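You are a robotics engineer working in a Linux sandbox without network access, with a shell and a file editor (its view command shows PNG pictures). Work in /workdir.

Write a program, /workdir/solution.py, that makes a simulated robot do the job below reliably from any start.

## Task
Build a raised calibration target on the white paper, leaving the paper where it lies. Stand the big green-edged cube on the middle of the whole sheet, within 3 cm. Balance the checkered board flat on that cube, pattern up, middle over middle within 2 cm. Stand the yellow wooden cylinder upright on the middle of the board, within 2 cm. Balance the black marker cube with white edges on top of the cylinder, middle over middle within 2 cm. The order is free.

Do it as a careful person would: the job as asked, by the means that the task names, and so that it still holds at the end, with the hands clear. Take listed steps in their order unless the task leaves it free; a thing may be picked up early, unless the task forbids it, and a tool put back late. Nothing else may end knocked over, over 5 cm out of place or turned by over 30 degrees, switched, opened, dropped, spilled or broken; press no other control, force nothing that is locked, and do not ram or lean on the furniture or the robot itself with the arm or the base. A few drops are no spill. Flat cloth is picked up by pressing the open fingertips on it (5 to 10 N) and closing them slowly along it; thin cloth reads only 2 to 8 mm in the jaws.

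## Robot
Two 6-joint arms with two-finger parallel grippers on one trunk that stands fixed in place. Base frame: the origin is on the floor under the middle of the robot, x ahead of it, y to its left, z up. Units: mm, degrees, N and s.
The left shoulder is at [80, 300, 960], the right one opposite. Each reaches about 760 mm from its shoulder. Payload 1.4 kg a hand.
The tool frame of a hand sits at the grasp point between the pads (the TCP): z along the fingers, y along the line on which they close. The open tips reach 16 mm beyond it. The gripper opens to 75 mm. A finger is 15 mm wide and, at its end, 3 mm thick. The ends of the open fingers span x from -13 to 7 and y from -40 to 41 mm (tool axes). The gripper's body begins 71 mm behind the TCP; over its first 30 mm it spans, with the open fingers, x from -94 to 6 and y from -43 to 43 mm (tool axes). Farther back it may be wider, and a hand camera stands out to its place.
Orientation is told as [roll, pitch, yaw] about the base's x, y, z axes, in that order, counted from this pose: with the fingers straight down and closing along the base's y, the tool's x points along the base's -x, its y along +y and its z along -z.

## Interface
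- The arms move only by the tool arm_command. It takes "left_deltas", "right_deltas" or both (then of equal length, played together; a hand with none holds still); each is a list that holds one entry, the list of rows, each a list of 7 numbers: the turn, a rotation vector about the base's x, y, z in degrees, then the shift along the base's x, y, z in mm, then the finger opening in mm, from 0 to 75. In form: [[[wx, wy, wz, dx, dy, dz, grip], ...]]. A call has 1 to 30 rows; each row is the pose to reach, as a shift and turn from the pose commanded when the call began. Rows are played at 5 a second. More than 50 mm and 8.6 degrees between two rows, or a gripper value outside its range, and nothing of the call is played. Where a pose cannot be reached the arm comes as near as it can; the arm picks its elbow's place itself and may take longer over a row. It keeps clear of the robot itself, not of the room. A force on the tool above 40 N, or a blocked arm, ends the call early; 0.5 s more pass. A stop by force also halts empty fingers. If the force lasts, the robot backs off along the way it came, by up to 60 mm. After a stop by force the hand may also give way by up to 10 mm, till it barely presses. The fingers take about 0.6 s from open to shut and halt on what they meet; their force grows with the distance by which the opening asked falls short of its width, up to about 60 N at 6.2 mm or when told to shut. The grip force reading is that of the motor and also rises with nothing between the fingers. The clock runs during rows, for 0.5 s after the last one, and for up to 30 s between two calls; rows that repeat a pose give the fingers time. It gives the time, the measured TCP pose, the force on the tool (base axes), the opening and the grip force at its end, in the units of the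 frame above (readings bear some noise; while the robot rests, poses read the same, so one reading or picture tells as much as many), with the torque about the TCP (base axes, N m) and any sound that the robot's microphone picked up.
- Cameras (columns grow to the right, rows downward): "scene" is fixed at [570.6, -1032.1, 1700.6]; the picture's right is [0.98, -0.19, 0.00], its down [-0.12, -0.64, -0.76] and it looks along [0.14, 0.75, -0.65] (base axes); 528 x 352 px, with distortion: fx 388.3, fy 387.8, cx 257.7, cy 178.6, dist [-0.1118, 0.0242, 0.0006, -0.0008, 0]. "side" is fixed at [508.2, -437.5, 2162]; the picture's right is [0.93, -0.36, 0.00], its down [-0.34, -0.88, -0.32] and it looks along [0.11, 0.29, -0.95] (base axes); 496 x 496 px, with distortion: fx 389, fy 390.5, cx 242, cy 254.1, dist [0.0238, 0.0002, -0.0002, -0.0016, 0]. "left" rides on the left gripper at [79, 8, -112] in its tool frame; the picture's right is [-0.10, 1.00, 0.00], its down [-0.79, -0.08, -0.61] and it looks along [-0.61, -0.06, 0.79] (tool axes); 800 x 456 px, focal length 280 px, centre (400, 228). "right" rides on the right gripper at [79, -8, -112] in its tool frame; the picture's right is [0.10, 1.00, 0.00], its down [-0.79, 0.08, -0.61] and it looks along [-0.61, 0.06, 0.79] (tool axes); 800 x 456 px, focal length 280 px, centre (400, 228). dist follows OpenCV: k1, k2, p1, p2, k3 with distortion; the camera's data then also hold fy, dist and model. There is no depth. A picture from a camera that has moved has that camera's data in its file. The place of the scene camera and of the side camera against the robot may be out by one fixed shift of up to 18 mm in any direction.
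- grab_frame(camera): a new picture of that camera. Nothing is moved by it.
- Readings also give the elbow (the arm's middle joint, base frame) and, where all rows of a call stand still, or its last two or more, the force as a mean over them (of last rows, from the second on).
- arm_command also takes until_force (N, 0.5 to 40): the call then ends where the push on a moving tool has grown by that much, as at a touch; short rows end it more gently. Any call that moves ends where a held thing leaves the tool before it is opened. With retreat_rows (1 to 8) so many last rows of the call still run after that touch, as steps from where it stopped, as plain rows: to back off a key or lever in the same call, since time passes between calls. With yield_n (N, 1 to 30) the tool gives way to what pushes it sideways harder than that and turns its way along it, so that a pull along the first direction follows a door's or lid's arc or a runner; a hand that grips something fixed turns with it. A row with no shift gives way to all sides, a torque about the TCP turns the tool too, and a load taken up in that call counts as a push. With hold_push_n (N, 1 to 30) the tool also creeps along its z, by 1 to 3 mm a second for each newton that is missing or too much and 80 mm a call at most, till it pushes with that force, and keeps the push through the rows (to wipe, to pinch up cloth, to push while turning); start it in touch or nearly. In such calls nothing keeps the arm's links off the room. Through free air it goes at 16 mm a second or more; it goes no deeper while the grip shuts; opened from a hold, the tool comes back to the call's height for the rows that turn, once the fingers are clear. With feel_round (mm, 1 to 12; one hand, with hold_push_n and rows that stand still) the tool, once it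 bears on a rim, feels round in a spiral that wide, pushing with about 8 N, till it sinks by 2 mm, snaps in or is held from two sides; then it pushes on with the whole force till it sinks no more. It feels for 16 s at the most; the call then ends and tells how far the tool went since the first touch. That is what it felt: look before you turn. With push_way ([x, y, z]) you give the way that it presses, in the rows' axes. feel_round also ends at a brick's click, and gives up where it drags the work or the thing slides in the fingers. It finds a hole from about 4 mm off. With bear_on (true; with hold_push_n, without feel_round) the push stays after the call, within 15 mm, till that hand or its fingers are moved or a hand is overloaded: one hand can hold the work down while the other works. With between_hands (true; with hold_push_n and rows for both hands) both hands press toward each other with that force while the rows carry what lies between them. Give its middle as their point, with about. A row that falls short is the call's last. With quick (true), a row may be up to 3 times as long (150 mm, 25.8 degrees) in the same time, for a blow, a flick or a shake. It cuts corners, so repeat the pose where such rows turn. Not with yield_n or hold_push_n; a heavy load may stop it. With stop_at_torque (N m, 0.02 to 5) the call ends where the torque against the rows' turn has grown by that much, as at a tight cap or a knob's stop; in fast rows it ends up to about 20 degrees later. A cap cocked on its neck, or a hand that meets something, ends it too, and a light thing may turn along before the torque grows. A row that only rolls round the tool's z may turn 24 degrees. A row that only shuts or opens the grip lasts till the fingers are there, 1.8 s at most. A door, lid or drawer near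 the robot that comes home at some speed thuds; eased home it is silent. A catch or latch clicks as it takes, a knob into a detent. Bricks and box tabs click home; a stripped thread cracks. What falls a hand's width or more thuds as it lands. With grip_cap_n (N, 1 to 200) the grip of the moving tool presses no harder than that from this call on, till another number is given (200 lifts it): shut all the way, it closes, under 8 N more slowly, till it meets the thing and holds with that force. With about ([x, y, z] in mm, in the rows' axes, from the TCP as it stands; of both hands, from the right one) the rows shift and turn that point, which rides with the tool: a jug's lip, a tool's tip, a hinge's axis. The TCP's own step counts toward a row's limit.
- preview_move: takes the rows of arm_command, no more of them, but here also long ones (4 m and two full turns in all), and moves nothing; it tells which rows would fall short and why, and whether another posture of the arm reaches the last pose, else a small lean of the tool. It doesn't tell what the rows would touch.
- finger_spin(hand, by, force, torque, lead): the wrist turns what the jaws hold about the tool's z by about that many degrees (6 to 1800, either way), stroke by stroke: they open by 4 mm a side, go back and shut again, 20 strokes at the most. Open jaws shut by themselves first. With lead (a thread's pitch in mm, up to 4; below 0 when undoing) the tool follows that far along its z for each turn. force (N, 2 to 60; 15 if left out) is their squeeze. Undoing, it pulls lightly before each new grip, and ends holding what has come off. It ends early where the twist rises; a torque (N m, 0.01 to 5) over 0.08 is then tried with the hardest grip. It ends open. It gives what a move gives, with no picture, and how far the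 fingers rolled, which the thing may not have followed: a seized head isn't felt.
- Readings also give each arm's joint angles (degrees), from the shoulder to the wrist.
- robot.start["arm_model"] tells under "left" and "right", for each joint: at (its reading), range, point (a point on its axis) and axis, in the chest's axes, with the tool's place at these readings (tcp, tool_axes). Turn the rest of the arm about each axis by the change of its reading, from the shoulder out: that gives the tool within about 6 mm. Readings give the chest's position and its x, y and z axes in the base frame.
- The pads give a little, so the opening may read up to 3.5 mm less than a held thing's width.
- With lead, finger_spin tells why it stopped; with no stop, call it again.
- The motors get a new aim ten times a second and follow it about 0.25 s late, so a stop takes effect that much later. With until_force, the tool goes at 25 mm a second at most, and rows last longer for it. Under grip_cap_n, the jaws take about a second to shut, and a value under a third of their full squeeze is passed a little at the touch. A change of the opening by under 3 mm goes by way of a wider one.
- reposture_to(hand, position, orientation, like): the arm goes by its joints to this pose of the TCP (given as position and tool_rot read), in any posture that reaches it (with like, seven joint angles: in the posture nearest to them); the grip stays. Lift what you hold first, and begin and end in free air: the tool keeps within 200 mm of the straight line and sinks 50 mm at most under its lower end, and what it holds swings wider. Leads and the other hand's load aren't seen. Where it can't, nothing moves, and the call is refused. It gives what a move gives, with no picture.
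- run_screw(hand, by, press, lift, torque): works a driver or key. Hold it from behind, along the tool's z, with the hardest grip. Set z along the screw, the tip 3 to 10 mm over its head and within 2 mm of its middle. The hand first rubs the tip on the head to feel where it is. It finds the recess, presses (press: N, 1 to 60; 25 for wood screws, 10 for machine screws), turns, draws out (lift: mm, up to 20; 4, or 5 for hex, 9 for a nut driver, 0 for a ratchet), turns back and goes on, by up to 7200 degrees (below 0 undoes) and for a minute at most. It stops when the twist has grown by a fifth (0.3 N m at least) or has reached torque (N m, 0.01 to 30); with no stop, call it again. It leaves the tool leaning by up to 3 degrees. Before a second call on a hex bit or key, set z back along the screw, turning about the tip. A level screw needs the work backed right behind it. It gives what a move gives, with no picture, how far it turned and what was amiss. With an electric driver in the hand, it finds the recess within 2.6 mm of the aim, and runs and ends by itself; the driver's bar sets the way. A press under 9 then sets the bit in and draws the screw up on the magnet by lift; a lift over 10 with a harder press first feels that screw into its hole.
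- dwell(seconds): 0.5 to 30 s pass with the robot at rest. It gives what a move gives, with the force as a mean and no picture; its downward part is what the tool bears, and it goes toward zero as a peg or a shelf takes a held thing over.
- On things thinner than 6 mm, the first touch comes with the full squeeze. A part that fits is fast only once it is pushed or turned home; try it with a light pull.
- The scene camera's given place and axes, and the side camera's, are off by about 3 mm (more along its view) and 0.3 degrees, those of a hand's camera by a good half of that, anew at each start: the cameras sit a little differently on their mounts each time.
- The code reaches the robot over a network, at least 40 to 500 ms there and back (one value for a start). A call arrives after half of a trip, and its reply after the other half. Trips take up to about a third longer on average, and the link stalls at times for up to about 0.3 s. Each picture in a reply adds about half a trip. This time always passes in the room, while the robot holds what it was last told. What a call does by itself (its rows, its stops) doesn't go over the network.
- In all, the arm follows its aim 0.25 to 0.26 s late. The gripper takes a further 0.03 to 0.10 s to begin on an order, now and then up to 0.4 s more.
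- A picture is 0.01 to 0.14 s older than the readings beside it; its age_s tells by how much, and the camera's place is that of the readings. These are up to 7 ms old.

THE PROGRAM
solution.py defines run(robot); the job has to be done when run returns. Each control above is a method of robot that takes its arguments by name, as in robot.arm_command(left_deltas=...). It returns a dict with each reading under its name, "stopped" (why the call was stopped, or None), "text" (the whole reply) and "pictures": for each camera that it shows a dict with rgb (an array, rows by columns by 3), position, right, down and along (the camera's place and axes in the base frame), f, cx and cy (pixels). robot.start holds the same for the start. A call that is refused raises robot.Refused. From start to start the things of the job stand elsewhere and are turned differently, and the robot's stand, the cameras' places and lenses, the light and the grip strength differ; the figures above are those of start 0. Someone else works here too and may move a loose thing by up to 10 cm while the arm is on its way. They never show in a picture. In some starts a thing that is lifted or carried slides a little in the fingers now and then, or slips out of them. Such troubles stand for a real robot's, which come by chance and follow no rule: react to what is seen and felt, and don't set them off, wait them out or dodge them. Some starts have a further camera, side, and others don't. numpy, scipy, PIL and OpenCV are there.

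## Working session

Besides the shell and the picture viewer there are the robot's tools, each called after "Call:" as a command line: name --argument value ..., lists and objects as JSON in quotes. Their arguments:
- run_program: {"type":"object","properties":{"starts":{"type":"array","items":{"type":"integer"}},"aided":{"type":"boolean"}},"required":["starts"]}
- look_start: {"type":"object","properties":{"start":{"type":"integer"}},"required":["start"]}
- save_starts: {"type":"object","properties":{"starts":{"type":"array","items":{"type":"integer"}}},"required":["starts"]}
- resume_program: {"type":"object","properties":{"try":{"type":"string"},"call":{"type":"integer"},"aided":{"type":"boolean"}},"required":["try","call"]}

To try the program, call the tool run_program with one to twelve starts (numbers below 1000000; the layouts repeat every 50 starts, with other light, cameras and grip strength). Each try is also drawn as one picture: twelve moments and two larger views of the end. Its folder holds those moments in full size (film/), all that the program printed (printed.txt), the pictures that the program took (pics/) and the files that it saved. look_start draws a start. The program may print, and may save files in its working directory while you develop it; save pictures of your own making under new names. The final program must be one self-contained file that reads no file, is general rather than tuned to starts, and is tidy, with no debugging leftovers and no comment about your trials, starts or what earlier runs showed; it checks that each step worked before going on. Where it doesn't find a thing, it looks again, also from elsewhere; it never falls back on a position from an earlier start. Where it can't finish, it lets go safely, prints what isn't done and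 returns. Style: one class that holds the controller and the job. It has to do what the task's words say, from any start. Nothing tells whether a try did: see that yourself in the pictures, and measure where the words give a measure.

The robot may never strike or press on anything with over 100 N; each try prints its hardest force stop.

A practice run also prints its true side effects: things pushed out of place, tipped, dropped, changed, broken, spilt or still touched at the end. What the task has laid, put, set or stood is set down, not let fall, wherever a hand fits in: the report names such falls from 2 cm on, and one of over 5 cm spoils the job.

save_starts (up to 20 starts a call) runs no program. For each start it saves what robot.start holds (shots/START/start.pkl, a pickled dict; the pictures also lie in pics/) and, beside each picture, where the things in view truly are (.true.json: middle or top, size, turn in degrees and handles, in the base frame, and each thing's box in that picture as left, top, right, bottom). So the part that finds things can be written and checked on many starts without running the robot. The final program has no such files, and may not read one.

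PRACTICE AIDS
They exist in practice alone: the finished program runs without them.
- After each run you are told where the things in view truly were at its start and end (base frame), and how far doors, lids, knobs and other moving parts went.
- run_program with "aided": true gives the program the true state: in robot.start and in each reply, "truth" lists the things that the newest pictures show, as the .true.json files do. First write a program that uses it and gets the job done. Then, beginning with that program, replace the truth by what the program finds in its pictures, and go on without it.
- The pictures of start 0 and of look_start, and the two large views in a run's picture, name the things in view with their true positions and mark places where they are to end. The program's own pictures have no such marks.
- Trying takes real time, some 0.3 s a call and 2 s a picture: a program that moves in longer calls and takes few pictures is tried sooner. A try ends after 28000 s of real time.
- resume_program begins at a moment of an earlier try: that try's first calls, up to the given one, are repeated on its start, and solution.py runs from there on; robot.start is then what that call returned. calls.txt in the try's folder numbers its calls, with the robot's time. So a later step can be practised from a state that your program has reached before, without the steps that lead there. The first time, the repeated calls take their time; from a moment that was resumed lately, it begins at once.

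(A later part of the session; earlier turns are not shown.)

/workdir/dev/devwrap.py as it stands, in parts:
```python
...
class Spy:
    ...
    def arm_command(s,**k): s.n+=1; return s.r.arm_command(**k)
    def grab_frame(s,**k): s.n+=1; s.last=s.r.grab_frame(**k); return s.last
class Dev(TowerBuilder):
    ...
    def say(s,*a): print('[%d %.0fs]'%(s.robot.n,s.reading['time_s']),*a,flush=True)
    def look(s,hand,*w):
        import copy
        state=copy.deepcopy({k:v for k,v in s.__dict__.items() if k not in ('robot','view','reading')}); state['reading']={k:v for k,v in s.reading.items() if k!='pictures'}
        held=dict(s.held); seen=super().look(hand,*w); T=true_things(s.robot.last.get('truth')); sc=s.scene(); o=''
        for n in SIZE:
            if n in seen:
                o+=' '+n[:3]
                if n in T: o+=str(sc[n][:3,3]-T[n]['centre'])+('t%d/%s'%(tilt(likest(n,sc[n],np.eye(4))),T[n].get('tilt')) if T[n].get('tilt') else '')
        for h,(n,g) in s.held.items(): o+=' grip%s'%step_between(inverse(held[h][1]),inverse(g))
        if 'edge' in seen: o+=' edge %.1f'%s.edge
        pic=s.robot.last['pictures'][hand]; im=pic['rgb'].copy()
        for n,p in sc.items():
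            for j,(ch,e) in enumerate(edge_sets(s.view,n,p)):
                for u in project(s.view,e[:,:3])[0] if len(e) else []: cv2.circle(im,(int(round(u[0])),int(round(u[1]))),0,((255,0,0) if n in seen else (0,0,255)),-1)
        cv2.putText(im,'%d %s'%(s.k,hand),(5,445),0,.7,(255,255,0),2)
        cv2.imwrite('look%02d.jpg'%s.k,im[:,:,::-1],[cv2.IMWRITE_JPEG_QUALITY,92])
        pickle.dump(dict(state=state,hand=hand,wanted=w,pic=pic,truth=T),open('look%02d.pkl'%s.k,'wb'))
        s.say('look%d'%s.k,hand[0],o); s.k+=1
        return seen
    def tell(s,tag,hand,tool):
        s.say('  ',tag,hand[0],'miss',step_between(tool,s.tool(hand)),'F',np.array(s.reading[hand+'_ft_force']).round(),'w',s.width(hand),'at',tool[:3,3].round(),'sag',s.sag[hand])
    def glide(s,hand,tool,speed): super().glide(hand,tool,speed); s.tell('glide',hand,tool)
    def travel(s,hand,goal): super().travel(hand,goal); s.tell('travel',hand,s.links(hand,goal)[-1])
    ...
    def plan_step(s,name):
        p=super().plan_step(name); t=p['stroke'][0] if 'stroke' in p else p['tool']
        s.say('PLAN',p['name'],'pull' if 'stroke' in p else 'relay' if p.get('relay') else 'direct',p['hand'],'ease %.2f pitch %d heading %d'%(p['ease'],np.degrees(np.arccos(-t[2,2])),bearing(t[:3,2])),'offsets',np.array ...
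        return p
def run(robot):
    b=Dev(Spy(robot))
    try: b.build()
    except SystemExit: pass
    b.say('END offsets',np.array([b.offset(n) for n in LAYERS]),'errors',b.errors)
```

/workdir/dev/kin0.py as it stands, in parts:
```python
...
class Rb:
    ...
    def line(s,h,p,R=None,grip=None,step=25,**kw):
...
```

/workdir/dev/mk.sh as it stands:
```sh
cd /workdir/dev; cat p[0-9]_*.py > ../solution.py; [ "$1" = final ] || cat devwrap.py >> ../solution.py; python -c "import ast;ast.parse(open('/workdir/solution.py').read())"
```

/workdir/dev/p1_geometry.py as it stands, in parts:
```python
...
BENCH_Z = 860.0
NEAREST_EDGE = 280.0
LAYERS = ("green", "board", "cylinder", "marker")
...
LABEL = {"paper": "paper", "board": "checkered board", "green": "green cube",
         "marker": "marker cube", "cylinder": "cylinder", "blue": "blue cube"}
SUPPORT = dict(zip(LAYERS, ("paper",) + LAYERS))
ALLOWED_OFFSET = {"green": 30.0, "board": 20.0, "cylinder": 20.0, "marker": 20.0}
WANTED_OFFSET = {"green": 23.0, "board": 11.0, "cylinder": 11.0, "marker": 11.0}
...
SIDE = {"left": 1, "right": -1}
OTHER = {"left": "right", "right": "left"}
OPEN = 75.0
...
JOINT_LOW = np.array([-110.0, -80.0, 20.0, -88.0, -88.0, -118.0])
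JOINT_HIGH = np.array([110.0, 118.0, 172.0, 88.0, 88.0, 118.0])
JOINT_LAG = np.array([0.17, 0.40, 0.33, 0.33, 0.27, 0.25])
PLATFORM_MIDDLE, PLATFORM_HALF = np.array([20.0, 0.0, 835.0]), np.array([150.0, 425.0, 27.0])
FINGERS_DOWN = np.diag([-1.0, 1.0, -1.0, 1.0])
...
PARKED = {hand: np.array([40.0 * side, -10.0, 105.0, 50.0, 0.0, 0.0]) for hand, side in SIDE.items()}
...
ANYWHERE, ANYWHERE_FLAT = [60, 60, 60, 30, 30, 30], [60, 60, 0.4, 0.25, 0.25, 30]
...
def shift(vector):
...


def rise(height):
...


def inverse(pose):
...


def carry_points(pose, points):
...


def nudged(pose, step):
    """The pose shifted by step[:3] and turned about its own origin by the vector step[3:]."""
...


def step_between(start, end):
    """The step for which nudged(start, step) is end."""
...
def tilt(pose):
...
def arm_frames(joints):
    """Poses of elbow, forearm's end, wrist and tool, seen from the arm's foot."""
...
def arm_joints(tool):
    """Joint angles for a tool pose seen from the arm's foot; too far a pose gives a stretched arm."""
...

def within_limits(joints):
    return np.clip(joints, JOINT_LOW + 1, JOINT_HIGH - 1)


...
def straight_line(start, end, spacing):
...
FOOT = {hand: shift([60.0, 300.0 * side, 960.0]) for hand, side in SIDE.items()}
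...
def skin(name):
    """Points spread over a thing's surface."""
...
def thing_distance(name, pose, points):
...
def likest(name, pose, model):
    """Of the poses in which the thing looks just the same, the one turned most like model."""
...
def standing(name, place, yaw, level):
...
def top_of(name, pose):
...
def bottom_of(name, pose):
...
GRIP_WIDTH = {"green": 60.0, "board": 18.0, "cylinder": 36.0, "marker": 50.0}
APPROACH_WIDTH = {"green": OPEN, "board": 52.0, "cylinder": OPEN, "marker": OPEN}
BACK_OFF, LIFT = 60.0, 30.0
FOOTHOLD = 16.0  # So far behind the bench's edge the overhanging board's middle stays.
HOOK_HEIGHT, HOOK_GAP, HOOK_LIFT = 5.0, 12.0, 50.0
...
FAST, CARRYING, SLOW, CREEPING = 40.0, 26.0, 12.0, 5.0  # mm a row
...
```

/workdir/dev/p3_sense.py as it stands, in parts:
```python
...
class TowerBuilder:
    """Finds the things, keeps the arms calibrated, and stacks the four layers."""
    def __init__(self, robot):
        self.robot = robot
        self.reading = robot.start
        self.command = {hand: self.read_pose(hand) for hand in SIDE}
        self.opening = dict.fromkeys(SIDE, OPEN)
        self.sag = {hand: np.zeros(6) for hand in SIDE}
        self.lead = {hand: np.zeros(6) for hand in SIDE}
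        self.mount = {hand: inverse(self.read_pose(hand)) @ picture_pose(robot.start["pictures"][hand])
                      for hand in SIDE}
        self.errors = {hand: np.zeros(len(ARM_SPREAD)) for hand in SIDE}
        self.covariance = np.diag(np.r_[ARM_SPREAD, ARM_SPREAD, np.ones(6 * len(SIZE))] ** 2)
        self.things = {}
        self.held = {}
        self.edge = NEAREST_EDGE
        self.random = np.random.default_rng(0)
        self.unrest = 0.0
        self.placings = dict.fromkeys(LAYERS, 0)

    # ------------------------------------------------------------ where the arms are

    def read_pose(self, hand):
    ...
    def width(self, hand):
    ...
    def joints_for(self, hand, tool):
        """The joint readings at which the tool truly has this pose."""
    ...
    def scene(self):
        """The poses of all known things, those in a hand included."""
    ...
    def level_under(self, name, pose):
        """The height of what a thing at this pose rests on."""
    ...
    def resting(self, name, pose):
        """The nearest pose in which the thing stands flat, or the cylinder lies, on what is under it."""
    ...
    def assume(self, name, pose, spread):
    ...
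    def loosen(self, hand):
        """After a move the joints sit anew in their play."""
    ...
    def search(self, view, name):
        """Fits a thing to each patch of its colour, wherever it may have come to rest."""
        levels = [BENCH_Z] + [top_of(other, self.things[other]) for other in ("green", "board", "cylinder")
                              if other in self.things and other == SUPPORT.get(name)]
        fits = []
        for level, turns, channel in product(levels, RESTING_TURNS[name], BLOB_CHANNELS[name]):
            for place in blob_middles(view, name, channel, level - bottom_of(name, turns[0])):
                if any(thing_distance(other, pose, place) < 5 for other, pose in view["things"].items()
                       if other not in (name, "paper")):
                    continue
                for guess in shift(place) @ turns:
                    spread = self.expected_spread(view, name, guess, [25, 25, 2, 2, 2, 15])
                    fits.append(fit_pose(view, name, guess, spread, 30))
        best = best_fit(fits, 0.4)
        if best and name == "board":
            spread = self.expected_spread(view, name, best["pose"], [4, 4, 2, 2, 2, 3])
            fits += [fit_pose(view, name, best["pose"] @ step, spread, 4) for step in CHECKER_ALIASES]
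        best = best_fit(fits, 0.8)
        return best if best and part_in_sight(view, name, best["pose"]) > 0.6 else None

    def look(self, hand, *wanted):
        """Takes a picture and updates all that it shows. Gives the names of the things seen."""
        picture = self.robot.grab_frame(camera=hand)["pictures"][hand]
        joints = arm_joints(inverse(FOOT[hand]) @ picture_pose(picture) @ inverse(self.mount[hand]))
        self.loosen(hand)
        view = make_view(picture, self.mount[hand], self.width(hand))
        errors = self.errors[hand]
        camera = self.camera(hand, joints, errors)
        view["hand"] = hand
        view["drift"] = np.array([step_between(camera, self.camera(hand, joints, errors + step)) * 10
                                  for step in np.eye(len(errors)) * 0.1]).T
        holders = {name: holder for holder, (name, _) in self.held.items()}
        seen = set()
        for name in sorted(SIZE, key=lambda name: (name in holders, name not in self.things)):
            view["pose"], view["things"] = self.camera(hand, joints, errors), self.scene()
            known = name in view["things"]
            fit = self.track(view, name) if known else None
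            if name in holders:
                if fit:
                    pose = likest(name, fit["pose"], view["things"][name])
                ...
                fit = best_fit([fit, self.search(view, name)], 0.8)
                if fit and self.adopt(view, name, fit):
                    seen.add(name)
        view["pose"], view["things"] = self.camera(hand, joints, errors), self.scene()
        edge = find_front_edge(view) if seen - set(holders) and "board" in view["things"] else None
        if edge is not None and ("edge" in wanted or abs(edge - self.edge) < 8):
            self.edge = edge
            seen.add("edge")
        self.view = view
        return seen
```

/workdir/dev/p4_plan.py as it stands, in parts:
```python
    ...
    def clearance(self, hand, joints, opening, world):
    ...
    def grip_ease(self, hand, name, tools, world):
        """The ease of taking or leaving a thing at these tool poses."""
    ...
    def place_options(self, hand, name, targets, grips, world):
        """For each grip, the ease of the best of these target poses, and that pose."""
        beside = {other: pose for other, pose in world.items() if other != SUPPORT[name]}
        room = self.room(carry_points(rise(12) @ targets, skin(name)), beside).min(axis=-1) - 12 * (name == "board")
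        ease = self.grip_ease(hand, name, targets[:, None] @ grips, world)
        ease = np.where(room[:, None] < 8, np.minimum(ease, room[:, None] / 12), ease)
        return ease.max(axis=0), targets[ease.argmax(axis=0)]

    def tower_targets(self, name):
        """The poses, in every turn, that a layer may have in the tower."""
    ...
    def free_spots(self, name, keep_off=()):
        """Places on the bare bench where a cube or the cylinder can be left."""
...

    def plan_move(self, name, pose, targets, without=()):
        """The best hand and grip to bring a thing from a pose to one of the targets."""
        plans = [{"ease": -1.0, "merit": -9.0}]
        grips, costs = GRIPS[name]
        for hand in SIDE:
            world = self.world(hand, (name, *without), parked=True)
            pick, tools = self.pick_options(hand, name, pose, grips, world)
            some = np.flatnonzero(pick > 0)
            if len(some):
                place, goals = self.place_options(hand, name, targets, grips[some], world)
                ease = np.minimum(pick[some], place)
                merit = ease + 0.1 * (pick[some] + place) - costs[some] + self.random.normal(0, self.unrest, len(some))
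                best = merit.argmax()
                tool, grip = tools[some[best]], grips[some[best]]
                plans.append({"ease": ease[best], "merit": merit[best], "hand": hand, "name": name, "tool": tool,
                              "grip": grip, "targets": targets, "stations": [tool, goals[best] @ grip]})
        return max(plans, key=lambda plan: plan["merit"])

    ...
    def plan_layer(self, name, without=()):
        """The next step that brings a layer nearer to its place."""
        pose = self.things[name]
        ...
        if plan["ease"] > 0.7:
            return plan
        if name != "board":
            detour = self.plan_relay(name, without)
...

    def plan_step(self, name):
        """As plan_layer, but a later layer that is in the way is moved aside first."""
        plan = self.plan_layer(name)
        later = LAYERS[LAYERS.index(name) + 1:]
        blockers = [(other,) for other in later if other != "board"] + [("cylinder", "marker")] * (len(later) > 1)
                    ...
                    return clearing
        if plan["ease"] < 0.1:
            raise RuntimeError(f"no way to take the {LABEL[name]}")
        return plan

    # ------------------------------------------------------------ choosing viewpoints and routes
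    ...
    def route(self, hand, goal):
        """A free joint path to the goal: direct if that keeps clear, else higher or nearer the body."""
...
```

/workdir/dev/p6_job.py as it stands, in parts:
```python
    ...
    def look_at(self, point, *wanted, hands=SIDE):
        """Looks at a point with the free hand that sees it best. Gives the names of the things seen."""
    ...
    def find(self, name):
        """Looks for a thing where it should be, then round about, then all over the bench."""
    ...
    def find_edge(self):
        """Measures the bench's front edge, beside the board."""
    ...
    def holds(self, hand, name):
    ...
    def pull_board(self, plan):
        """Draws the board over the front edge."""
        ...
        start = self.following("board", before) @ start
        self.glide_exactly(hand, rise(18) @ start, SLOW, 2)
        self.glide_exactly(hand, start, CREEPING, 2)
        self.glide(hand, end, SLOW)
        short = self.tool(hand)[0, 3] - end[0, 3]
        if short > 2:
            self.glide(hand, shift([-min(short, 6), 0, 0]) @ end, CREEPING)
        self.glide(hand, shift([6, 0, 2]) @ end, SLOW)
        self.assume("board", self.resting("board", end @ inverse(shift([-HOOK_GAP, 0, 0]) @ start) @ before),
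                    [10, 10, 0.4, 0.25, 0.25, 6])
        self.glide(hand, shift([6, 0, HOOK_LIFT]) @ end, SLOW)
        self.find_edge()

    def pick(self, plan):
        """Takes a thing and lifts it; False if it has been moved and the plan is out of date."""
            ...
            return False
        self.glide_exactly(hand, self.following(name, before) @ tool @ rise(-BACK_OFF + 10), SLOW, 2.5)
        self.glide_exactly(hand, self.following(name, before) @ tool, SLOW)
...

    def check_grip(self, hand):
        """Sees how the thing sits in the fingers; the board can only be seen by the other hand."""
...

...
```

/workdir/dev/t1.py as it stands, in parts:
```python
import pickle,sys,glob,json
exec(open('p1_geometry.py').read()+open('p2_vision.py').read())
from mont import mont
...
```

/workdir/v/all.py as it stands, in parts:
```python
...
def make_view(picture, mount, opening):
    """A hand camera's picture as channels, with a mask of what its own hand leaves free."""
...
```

View /workdir/v/a.png

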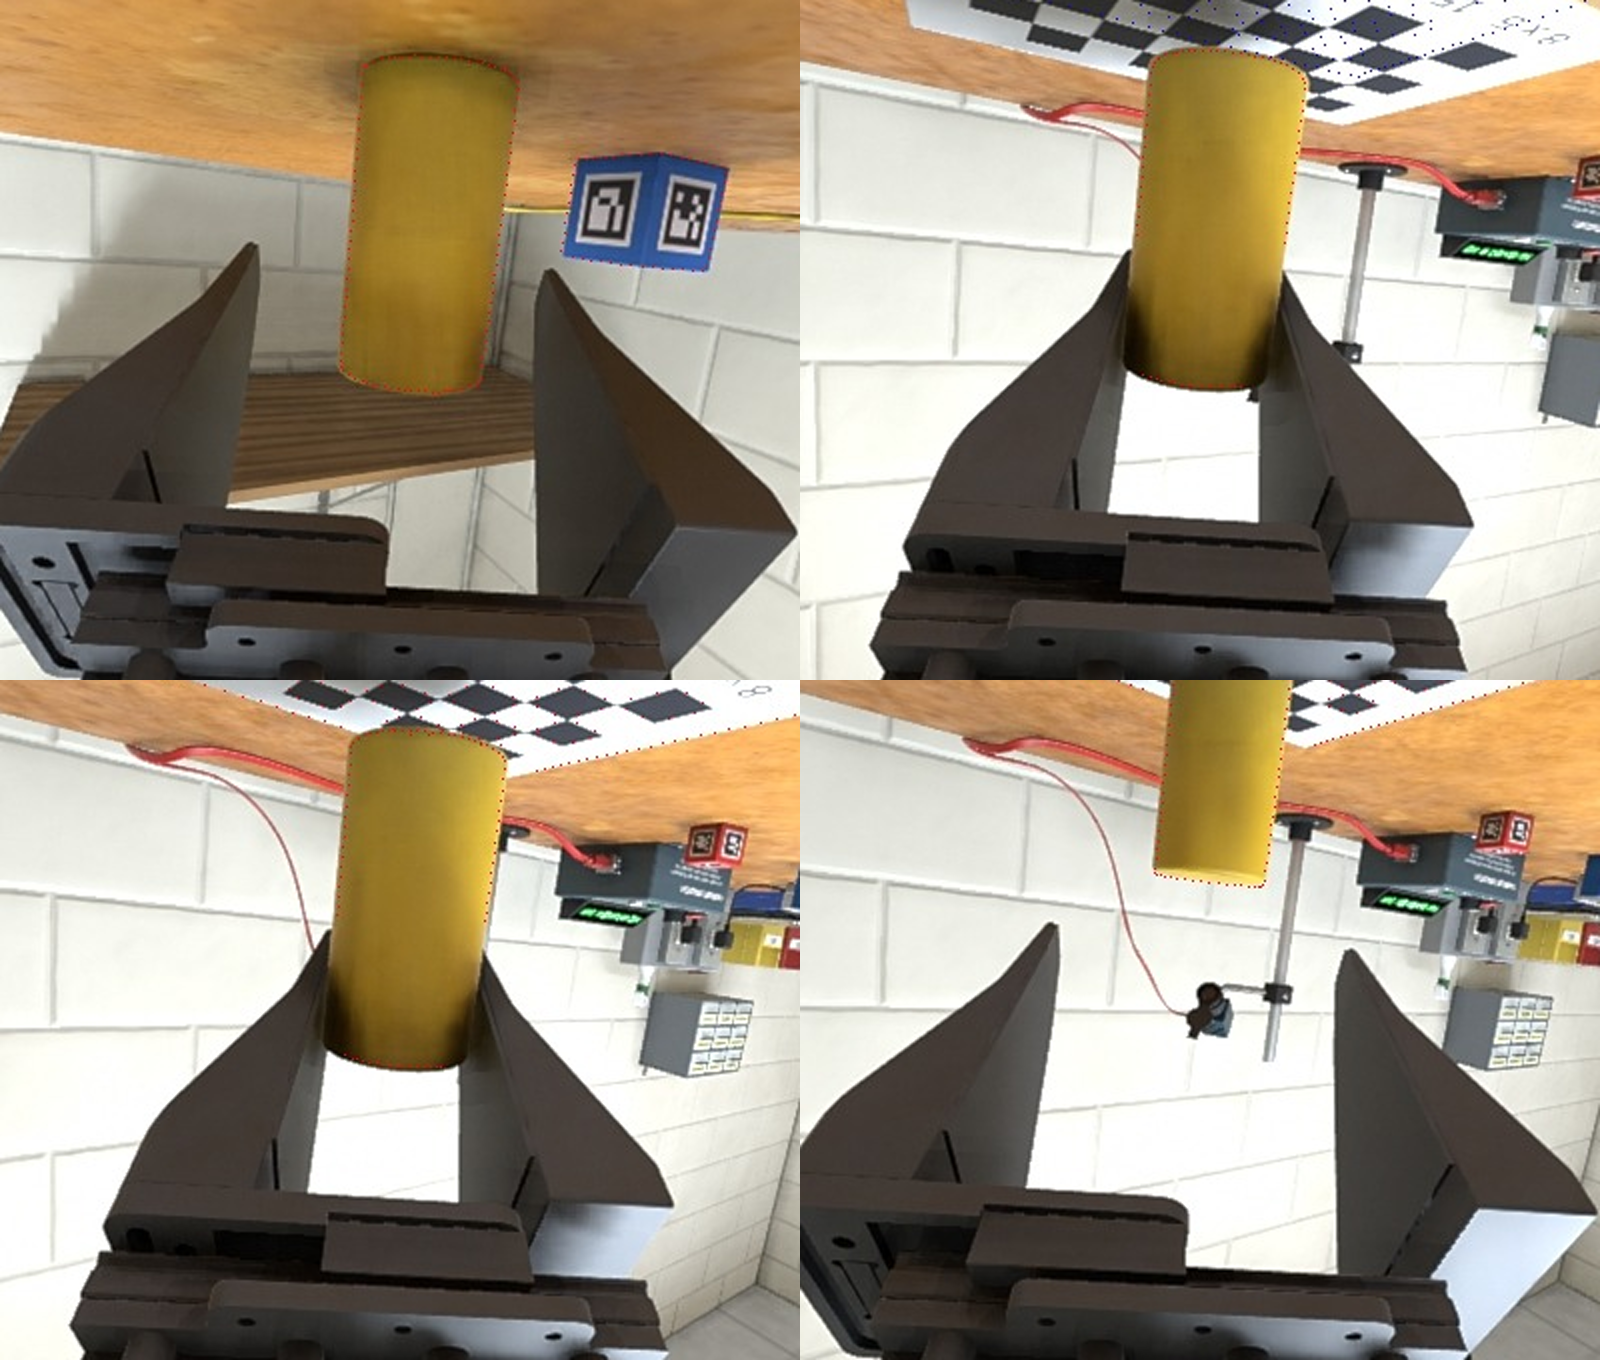

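```bash
cd /workdir/dev; mkdir -p old; cp p*.py devwrap.py old/
python - <<'E'
import re
s=open('p1_geometry.py').read()
s=s.replace('''SUPPORT = dict(''','''WEIGHT = {"green": 1.4, "board": 2.0, "cylinder": 0.45, "marker": 1.0}  # N
SUPPORT = dict(''')
s=s.replace('''JOINT_LAG = np.array([0.17, 0.40, 0.33, 0.33, 0.27, 0.25])
''','''COMPLIANCE = np.array([0.72, 0.72, 0.72, 5.7, 5.7, 5.7])  # degrees per N m
''')
s=s.replace('''def within_limits(joints):''','''def joint_lag(joints):
    """How far friction lets each joint trail its command; the shoulder's grows with the reach."""
    reach = np.linalg.norm(arm_frames(joints)[-1][:2, 3])
    return np.array([0.17, 0.12 + 0.001 * reach, 0.27, 0.27, 0.20, 0.28])


def load_sag(joints, name, grip):
    """How far each joint must be sent on to bear a held thing's weight."""
    up, down = ((arm_frames(joints[..., None, :] + step) @ inverse(grip))[-1][..., 2, 3]
                for step in (np.eye(6), -np.eye(6)))
    return COMPLIANCE * WEIGHT[name] * (up - down) / np.radians(2) / 1000


def within_limits(joints):''')
s=s.replace('((arm_frames(joints[..., None, :] + step) @ inverse(grip))[-1][..., 2, 3]','((arm_frames(joints[..., None, :] + step)[-1] @ inverse(grip))[..., 2, 3]')
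s=s.replace('\n\n\n\n# ---','\n\n\n# ---')
open('p1_geometry.py','w').write(s)

s=open('p3_sense.py').read()
s=s.replace('''        self.lead = {hand: np.zeros(6) for hand in SIDE}
''','')
s=s.replace('''        self.held = {}
''','''        self.held = {}
        self.doubted = set()
''')
s=s.replace('''        self.placings = dict.fromkeys(LAYERS, 0)
''','''        self.placings = dict.fromkeys(LAYERS, 0)
        self.failed_placings = 0
''')
old=s[s.index('    def look(self'):s.index('        holders = {name')]
new='''    def take_view(self, hand):
        """A new picture of a hand's camera, with the way its pose depends on the arm's errors."""
        reply = self.robot.grab_frame(camera=hand)
        self.reading = {**self.reading, **reply}
        self.loosen(hand)
        view = make_view(reply["pictures"][hand], self.mount[hand], self.width(hand))
        joints, errors = self.joints(hand), self.errors[hand]
        camera = self.camera(hand, joints, errors)
        view["hand"] = hand
        view["drift"] = np.array([step_between(camera, self.camera(hand, joints, errors + step)) * 10
                                  for step in np.eye(len(errors)) * 0.1]).T
        return view

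    def look(self, hand, *wanted):
        """Takes a picture and updates all that it shows. Gives the names of the things seen."""
        view = self.take_view(hand)
        joints, errors, wanted = self.joints(hand), self.errors[hand], {*wanted, *self.doubted}
'''
s=s.replace(old,new)
s=s.replace('''        self.view = view
''','''        self.doubted -= seen
''')
s=s.replace('''        levels = [BENCH_Z] + [top_of(other, self.things[other]) for other in ("green", "board", "cylinder")
                              if other in self.things and other == SUPPORT.get(name)]
''','''        levels = [BENCH_Z] + [top_of(other, pose) for other, pose in self.things.items()
                              if other in LAYERS and name in LAYERS[LAYERS.index(other) + 1:][:2]]
''')
open('p3_sense.py','w').write(s)

s=open('p4_plan.py').read()
old=s[s.index('        beside = {other: pose'):s.index('        return ease.max(axis=0), targets[')]
new='''        room, points = np.full(len(targets), np.inf), carry_points(targets, skin(name))
        for other, pose in world.items():
            if other != "arm":
                under = (other == SUPPORT[name]) & (targets[:, 2, 3] > top_of(other, pose) + 5)
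                room = np.minimum(room, np.where(under, np.inf, thing_distance(other, pose, points).min(axis=1)))
        ease = self.grip_ease(hand, name, targets[:, None] @ grips, world)
        ease = np.where(room[:, None] < 14, np.minimum(ease, (room[:, None] - 4) / 12), ease)
'''
s=s.replace(old,new)
s=s.replace('''    def plan_move(self''','''    def spare_places(self, name):
        """Poses in which a layer can be left beside the tower; the board must overhang the edge."""
        if name == "board":
            spots, turns = [(self.edge + FOOTHOLD, y, BENCH_Z) for y in range(-400, 401, 40)], range(0, 360, 90)
        else:
            spots, turns = self.free_spots(name), range(0, 360, 30)
        return np.concatenate([standing(name, spot, turns, BENCH_Z) for spot in spots])

    def plan_move(self''')
s=s.replace('''        """As plan_layer, but a later layer that is in the way is moved aside first."""
        plan = self.plan_layer(name)
''','''        """As plan_layer, but a layer that rests on this one or is in the way is moved aside first."""
        if self.burden(name):
            while self.burden(name):
                name = self.burden(name)
            return {**self.plan_move(name, self.things[name], self.spare_places(name)), "relay": True}
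        plan = self.plan_layer(name)
''')
s=s.replace('''        if plan["ease"] < 0.1:
            raise RuntimeError(f"no way to take the {LABEL[name]}")
        return plan
''','''        return plan
''')
open('p4_plan.py','w').write(s)
E
cat > p5_move.py <<'E'

    # ------------------------------------------------------------ moving

    def play(self, hand, poses, openings):
        """Sends poses (as the arm reads them) and finger openings as rows."""
        rows_a_call = -(-len(poses) // -(-len(poses) // 28))
        for first in range(0, len(poses), rows_a_call):
            part = list(zip(poses, openings))[first:first + rows_a_call]
            steps = [step_between(self.command[hand], pose) for pose, _ in part]
            rows = [[*map(float, np.roll(step, 3)), float(opening)] for step, (_, opening) in zip(steps, part)]
            try:
                self.reading = self.robot.arm_command(**{f"{hand}_deltas": [rows]})
            except self.robot.Refused as refusal:
                raise RuntimeError(f"a move was refused ({refusal})") from refusal
            self.command[hand], self.opening[hand] = part[-1]
            trouble = self.reading["stopped"] or next((key for key in self.reading if "reach" in key), None)
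            if trouble:
                self.command[hand], self.sag[hand] = self.read_pose(hand), np.zeros(6)
                raise RuntimeError(f"the {hand} hand stopped ({trouble})")

    def joint_aims(self, hand, path, bearing_load):
        """The commands for a joint path: ahead of each joint by its lag, and by its sag under the load.

        On a short way, a joint that is seen to trail farther than expected keeps that lead.
        """
        first = arm_joints(inverse(FOOT[hand]) @ self.command[hand])
        lead, lag = first - self.sag[hand] - path[0], joint_lag(path[-1])
        most = lag + (1.2 if np.abs(path - path[0]).max() < 20 else 0)
        low, high = np.clip(lead, -most, -lag), np.clip(lead, lag, most)
        sags = load_sag(path, *self.held[hand]) if bearing_load and hand in self.held else 0 * path
        aims = [first]
        for before, joints, self.sag[hand] in zip(path, path[1:], sags[1:]):
            lead = np.clip(lead + 8 * (joints - before), low, high)
            aims.append(np.clip(joints + lead + self.sag[hand], JOINT_LOW + 0.3, JOINT_HIGH - 0.3))
        return np.array(aims)

    def follow(self, hand, path, speed, bearing_load=True):
        """Moves along a joint path, starting and ending gently, and lets the arm come to rest."""
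        aims = self.joint_aims(hand, path, bearing_load)
        poses = arm_frames(aims)[-1]
        steps = np.array([step_between(a, b) for a, b in zip(poses, poses[1:])])
        rows = np.max([np.linalg.norm(steps[:, :3], axis=1) / speed,
                       np.linalg.norm(steps[:, 3:], axis=1) / (2 + speed / 8),
                       np.abs(np.diff(aims, axis=0)).max(axis=1) / (2 + speed / 6)], axis=0)
        rows = np.r_[0, rows.cumsum()]
        count = int(rows[-1]) + 3
        pace = np.minimum(np.minimum(np.arange(count) + 1, count - np.arange(count)) / 3, 1)
        pace = np.r_[pace, 0, 0].cumsum()
        aims = np.column_stack([np.interp(pace / pace[-1] * rows[-1], rows, angles) for angles in aims.T])
        self.play(hand, FOOT[hand] @ arm_frames(aims)[-1], [self.opening[hand]] * len(aims))

    def travel(self, hand, goal):
        self.follow(hand, self.route(hand, goal), CARRYING if hand in self.held else FAST)

    def glide(self, hand, tool, speed, bearing_load=True):
        """Moves the tool in a straight line."""
        path = self.joints_for(hand, straight_line(self.tool(hand), tool, 3))
        self.follow(hand, np.vstack([self.joints(hand), within_limits(path[1:])]), speed, bearing_load)

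    def glide_exactly(self, hand, tool, speed, tolerance=2.5):
        """Glides and corrects until the tool is there."""
        for _ in range(4):
            self.glide(hand, tool, speed)
            miss = step_between(self.tool(hand), tool)
            if np.linalg.norm(miss[:3]) > 15:
                raise RuntimeError(f"the {hand} hand is held up")
            if np.linalg.norm(miss[:3]) < tolerance and np.linalg.norm(miss[3:]) < 1.5:
                return

    def set_fingers(self, hand, *openings):
        self.play(hand, [self.command[hand]] * len(openings), openings)

    def withdraw(self, hand):
        """Opens an empty hand and takes it out from among the things, backward or upward."""
        if self.opening[hand] == 0:
            self.set_fingers(hand, *np.linspace(self.width(hand), 50, 5).clip(0, OPEN)[1:])
        world, tool = self.world(hand), self.tool(hand)
        if self.clearance(hand, self.joints(hand), self.width(hand), world) < 25:
            ends = [rise(up) @ tool @ rise(-back) for up, back in ((0, BACK_OFF), (BACK_OFF, 0), (30, 30))]
            ways = np.array([[nudged(tool, step_between(tool, end) * part) for end in ends]
                             for part in np.linspace(0.2, 1, 5)])
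            ease = np.mean([self.ease(hand, [stations], self.width(hand), world) for stations in ways], axis=0)
            self.glide(hand, ends[ease.argmax()], SLOW)

    def park(self, hand):
        if np.abs(self.joints(hand) - PARKED[hand]).max() > 4:
            self.travel(hand, PARKED[hand])
E
python - <<'E'
s=open('/workdir/dev/p6_job.py').read()
s=s.replace('''        self.glide_exactly(hand, rise(18) @ start, SLOW, 2)
        self.glide_exactly(hand, start, CREEPING, 2)
        self.glide(hand, end, SLOW)
        short = self.tool(hand)[0, 3] - end[0, 3]
        if short > 2:
            self.glide(hand, shift([-min(short, 6), 0, 0]) @ end, CREEPING)
        self.glide(hand, shift([6, 0, 2]) @ end, SLOW)
''','''        self.glide_exactly(hand, rise(18) @ start, SLOW, 4)
        self.glide_exactly(hand, start, CREEPING)
        self.glide_exactly(hand, end, SLOW, 3.5)
        self.glide(hand, shift([6, 0, 2]) @ end, SLOW)
''')
s=s.replace('''        self.glide(hand, shift([6, 0, HOOK_LIFT]) @ end, SLOW)
''','''        self.doubted.add("board")
        self.glide(hand, shift([6, 0, HOOK_LIFT]) @ end, SLOW)
''')
s=s.replace("rise(-BACK_OFF + 10), SLOW, 2.5)","rise(-BACK_OFF + 10), SLOW, 4)")
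a=s.index('    def check_grip'); 
s=s[:a]+'''    def check_grip(self, hand, *wanted):
        """Sees how the thing sits in the fingers; the other hand looks for what this one cannot see."""
        name = self.held[hand][0]
        if not self.holds(hand, name):
            raise RuntimeError(f"the {LABEL[name]} has left the fingers")
        missing = {name, *wanted} - self.look(hand, *wanted)
        if missing:
            point = self.scene()[name][:3, 3] - [0, 0, 0 if name in missing else 40]
            missing -= self.look_at(point, *wanted, hands=[OTHER[hand]])
        return missing

    def aim(self, hand, targets):
        """The one of the targets on which the thing is easiest to set down as it is held."""
        name, grip = self.held[hand]
        ease, target = self.place_options(hand, name, targets, grip[None], self.world(hand, parked=True))
        if ease[0] < 0:
            raise RuntimeError(f"the {LABEL[name]} cannot be set down as it is held")
        return target[0]

    def place(self, hand, spare_places=None):
        """Sets the held thing down on the tower or on one of the spare places."""
        name, on_tower = self.held[hand][0], spare_places is None
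        self.park(OTHER[hand])
        target = self.aim(hand, self.tower_targets(name) if on_tower else spare_places)
        self.travel(hand, within_limits(self.joints_for(hand, rise(LIFT) @ target @ self.held[hand][1])))
        wanted = [SUPPORT[name]] * on_tower
        for _ in range(4):
            if self.check_grip(hand, *wanted) - {name} or (on_tower and self.next_layer() != name):
                raise RuntimeError(f"the {LABEL[SUPPORT[name]]} is not where it was")
            options = self.tower_targets(name) if on_tower else spare_places
            near = np.argsort([np.linalg.norm(step_between(target, option)) for option in options])[:3]
            target, wanted = self.aim(hand, options[near]), []
            miss = step_between(self.scene()[name], rise(HOVER) @ target)
            if np.hypot(*miss[:2]) < 4 and abs(miss[2]) < 6 and np.linalg.norm(miss[3:]) < 2.5:
                break
            if np.hypot(*miss[:2]) > 30:
                raise RuntimeError(f"the place for the {LABEL[name]} has moved")
            self.glide_exactly(hand, rise(HOVER) @ target @ self.held[hand][1], SLOW)
        self.set_down(hand, target)
        self.placings[name] += on_tower

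    def set_down(self, hand, target):
        """Lowers the held thing until what is under it bears it, lets go and draws back."""
        name, grip = self.held[hand]
        self.glide(hand, rise(-1.5) @ target @ grip, CREEPING)
        for _ in range(3):
            self.glide(hand, rise(-1.5) @ target @ grip, CREEPING, bearing_load=False)
            if self.scene()[name][2, 3] < target[2, 3] + 2:
                break
        pose = self.scene()[name]
        self.set_fingers(hand, *np.linspace(GRIP_WIDTH[name] - 2, APPROACH_WIDTH[name], 5), APPROACH_WIDTH[name])
        del self.held[hand]
        self.assume(name, self.resting(name, pose), [4, 4, 0.4, 0.25, 0.25, 4])
        self.doubted.add(name)
        self.failed_placings = 0
        self.glide(hand, self.tool(hand) @ rise(-BACK_OFF), SLOW)
        self.look(hand)

    # ------------------------------------------------------------ the job

    def burden(self, name):
        """The layer that rests on a thing, if there is one."""
        lower = self.things[name]
        for other, pose in self.things.items():
            if other in LAYERS and other != name and abs(bottom_of(other, pose) - top_of(name, lower)) < 6 \\
                    and thing_distance(name, lower, np.r_[pose[:2, 3], lower[2, 3]]) < 3:
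                return other
        return None

    def offset(self, name):
        """How far a layer is from the middle of its support; infinite if it does not stand on it."""
        below = SUPPORT[name]
        if name not in self.things or below not in self.things:
            return np.inf
        pose, support = likest(name, self.things[name], np.eye(4)), self.things[below]
        offset = float(np.hypot(*(pose - support)[:2, 3]))
        stands = tilt(pose) < 8 and abs(bottom_of(name, pose) - top_of(below, support)) < 6 and offset < 60
        return offset if stands and (below == "paper" or self.offset(below) < np.inf) else np.inf

    def next_layer(self):
        """The lowest layer that is not good enough; it is held to a tighter limit while it is bare."""
        in_hand = [name for name, _ in self.held.values()]
        for name, upper in zip(LAYERS, LAYERS[1:] + (None,)):
            lenient = upper in in_hand or self.offset(upper) < np.inf or self.placings[name] > 2
            if self.offset(name) > (ALLOWED_OFFSET if lenient else WANTED_OFFSET)[name]:
                return name
        return None

    def work(self):
        """Does one step; False when nothing is left to do."""
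        in_hand = [name for name, _ in self.held.values()]
        for name in (*reversed(LAYERS), "paper"):
            if name not in in_hand and (name not in self.things or name in self.doubted and not self.burden(name)):
                self.find(name)
        self.doubted.clear()
        if self.edge == NEAREST_EDGE:
            self.find_edge()
        name = self.next_layer()
        for hand, (held, _) in self.held.items():
            self.place(hand, None if held == name and self.failed_placings < 3 else self.spare_places(held))
            return True
        if name is None:
            return False
        plan = self.plan_step(name)
        if plan["ease"] < 0.1:
            raise RuntimeError(f"no way to take the {LABEL[name]}")
        if "stroke" in plan:
            self.pull_board(plan)
        elif self.pick(plan):
            self.place(plan["hand"], plan["targets"] if plan.get("relay") else None)
        return True

    def recover(self):
        """After a setback: notes what has left the fingers, draws the hands back and doubts the tower."""
        self.unrest = min(self.unrest + 0.015, 0.1)
        self.doubted |= {name for name in LAYERS if self.offset(name) < np.inf}
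        for hand, (name, _) in list(self.held.items()):
            pose = self.scene()[name]
            if not self.holds(hand, name):
                del self.held[hand]
                self.assume(name, self.resting(name, pose), ANYWHERE_FLAT)
                self.doubted.add(name)
            else:
                self.failed_placings += 1
                if bottom_of(name, pose) < self.level_under(name, pose) + LIFT - 10:
                    self.glide(hand, rise(LIFT - 10) @ self.tool(hand), SLOW)
        for hand in SIDE:
            if hand not in self.held:
                self.withdraw(hand)

    def attempt(self, step, *arguments):
        """Runs a step; gives None and tells why if it meets a setback."""
        try:
            return step(*arguments) is not False
        except (RuntimeError, np.linalg.LinAlgError) as trouble:
            print(f"Setback: {trouble}.")
            return None

    def let_go(self, hand):
        """Leaves a held thing on a spare place or, failing that, on what is under it."""
        if hand in self.held:
            self.attempt(self.place, hand, self.spare_places(self.held[hand][0]))
        if hand in self.held:
            name = self.held[hand][0]
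            pose = self.scene()[name]
            self.set_down(hand, rise(self.level_under(name, pose) - bottom_of(name, pose)) @ pose)

    def build(self):
        """Works until a last look shows the tower finished, or until nothing helps any more."""
        self.attempt(self.survey)
        checked, setbacks = False, 0
        for _ in range(45):
            busy = self.attempt(self.work)
            if busy is None:
                setbacks += 1
                self.attempt(self.recover)
            if setbacks > 14 or (busy is False and checked):
                break
            checked = busy is False
            if checked:
                self.doubted.update(LAYERS)
        for step, hand in product((self.let_go, self.withdraw, self.park), SIDE):
            self.attempt(step, hand)
        self.report()

    def report(self):
        for name in LAYERS:
            offset, below = self.offset(name), LABEL[SUPPORT[name]]
            if offset == np.inf:
                print(f"Not done: the {LABEL[name]} is not stacked on the {below}.")
            else:
                verdict = "Done" if offset <= ALLOWED_OFFSET[name] else "Not done"
                print(f"{verdict}: the {LABEL[name]} is {offset:.0f} mm from the middle of the {below}.")


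def run(robot):
    TowerBuilder(robot).build()
'''
open('/workdir/dev/p6_job.py','w').write(s)
s=open('/workdir/dev/p1_geometry.py').read()
s=s.replace("BACK_OFF, LIFT = 60.0, 30.0","BACK_OFF, LIFT, HOVER = 60.0, 30.0, 10.0")
open('/workdir/dev/p1_geometry.py','w').write(s)

s=open('/workdir/dev/devwrap.py').read()
s=s.replace("    def look(s,hand,*w):","""    def take_view(s,hand):
        s.view=super().take_view(hand)
        if s.k==0: print([k for k in s.robot.last])
        return s.view
    def follow(s,hand,path,speed,bearing_load=True):
        q0=s.joints(hand); a0=arm_joints(inverse(FOOT[hand])@s.command[hand])
        try: super().follow(hand,path,speed,bearing_load)
        finally:
            s.log.append(dict(hand=hand,path=path,speed=speed,q0=q0,a0=a0,q=s.joints(hand),a=arm_joints(inverse(FOOT[hand])@s.command[hand]),held=s.held.get(hand),sag=s.sag[hand].copy(),bl=bearing_load,raw=s.reading[hand+'_joint angles'],n=s.robot.n))
            pickle.dump(s.log,open('moves.pkl','wb'))
    def play(s,hand,poses,openings):
        try: super().play(hand,poses,openings)
        except RuntimeError:
            s.say('TROUBLE',s.reading['text'][:1500]); raise
    def look(s,hand,*w):""")
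s=s.replace("""'at',tool[:3,3].round(),'sag',s.sag[hand])""","""'at',tool[:3,3].round(),'el %d'%s.joints(hand)[2])""")
s=s.replace("def glide(s,hand,tool,speed): super().glide(hand,tool,speed); s.tell('glide',hand,tool)","def glide(s,hand,tool,speed,bearing_load=True): super().glide(hand,tool,speed,bearing_load); s.tell('glide' if bearing_load else 'unload',hand,tool)")
s=s.replace("p=super().plan_step(name); t=","p=super().plan_step(name)\n        if 'hand' not in p: s.say('NO PLAN',name); return p\n        t=")
s=s.replace("""    try: b.build()
    except SystemExit: pass
""","""    b.build()
""").replace(",'errors',b.errors)",")")
open('/workdir/dev/devwrap.py','w').write(s)
E
sh mk.sh; python t5.py 0 4 7 19 22 5 2>&1 | cut -c1-300
```

```text
Traceback (most recent call last):
  File "/workdir/dev/t5.py", line 14, in <module>
    name=b.next_layer()
  File "/workdir/v/all.py", line 1351, in next_layer
    lenient = upper in in_hand or self.offset(upper) < np.inf or self.placings[name] > 2
                                  ~~~~~~~~~~~^^^^^^^
  File "/workdir/v/all.py", line 1339, in offset
    below = SUPPORT[name]
            ~~~~~~~^^^^^^
KeyError: None
```

```bash
cd /workdir/dev; sed -i 's/        below = SUPPORT\[name\]$/        below = SUPPORT.get(name)/' p6_job.py; sh mk.sh; python t5.py 0 4 7 19 22 5 2>&1 | cut -c1-400
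```

```text
0  | gre 1.06 l p44 h-86 z1036 z978 | pull 1.04 r p25 z1036 | boa 0.93 l p75 h-60 z1091 z1059 | cyl 1.07 r p56 h48 z1036 z1038 | mar 1.05 l p59 h-4 z1061 z1088 0.9s
4  | gre 1.06 l p44 h43 z1061 z923 | pull 1.04 r p10 z1036 | boa 0.99 l p83 h-75 z1091 z1014 | cyl 1.07 r p56 h-40 z1061 z1038 | mar* 1.06 l p32 h-43 z1036 z925 ->[469.   5.] | mar 1.05 l p59 h0 z1000 z1088 1.9s
7  | gre 1.03 l p59 h-29 z1036 z946 | pull 1.04 r p37 z1042 | boa 0.95 l p83 h-60 z1061 z1014 | cyl* 0.76 r p64 h15 z1036 z945 ->[619. -85.] | cyl 1.04 l p64 h-8 z1061 z1050 | mar* 1.06 l p32 h-40 z1019 z925 ->[569. 185.] | mar 1.06 l p72 h0 z1000 z1091 1.8s
19  | gre* 0.50 l p32 h-15 z1036 z923 ->[569. 140.] | gre 0.50 r p59 h18 z1061 z975 | pull 1.04 r p34 z958 | boa 0.93 l p76 h-45 z1091 z1014 | cyl 0.76 r p64 h24 z1036 z1082 | mar 1.06 r p72 h19 z1070 z1088 2.4s
22  | gre 1.06 l p36 h2 z1036 z953 | pull 1.04 r p10 z1036 | boa 0.99 l p83 h-75 z1061 z1014 | cyl* 1.09 r p36 h0 z1063 z933 ->[579. -85.] | cyl 1.09 l p48 h-48 z1061 z1076 | mar 1.05 l p52 h-7 z1046 z1088 2.5s
5  | gre 1.06 l p40 h-71 z1036 z926 | pull 1.04 r p10 z1036 | boa 0.91 l p76 h-90 z1091 z984 | cyl 1.04 r p64 h15 z1036 z1048 | mar 1.05 r p52 h0 z1044 z1088 0.5s
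```

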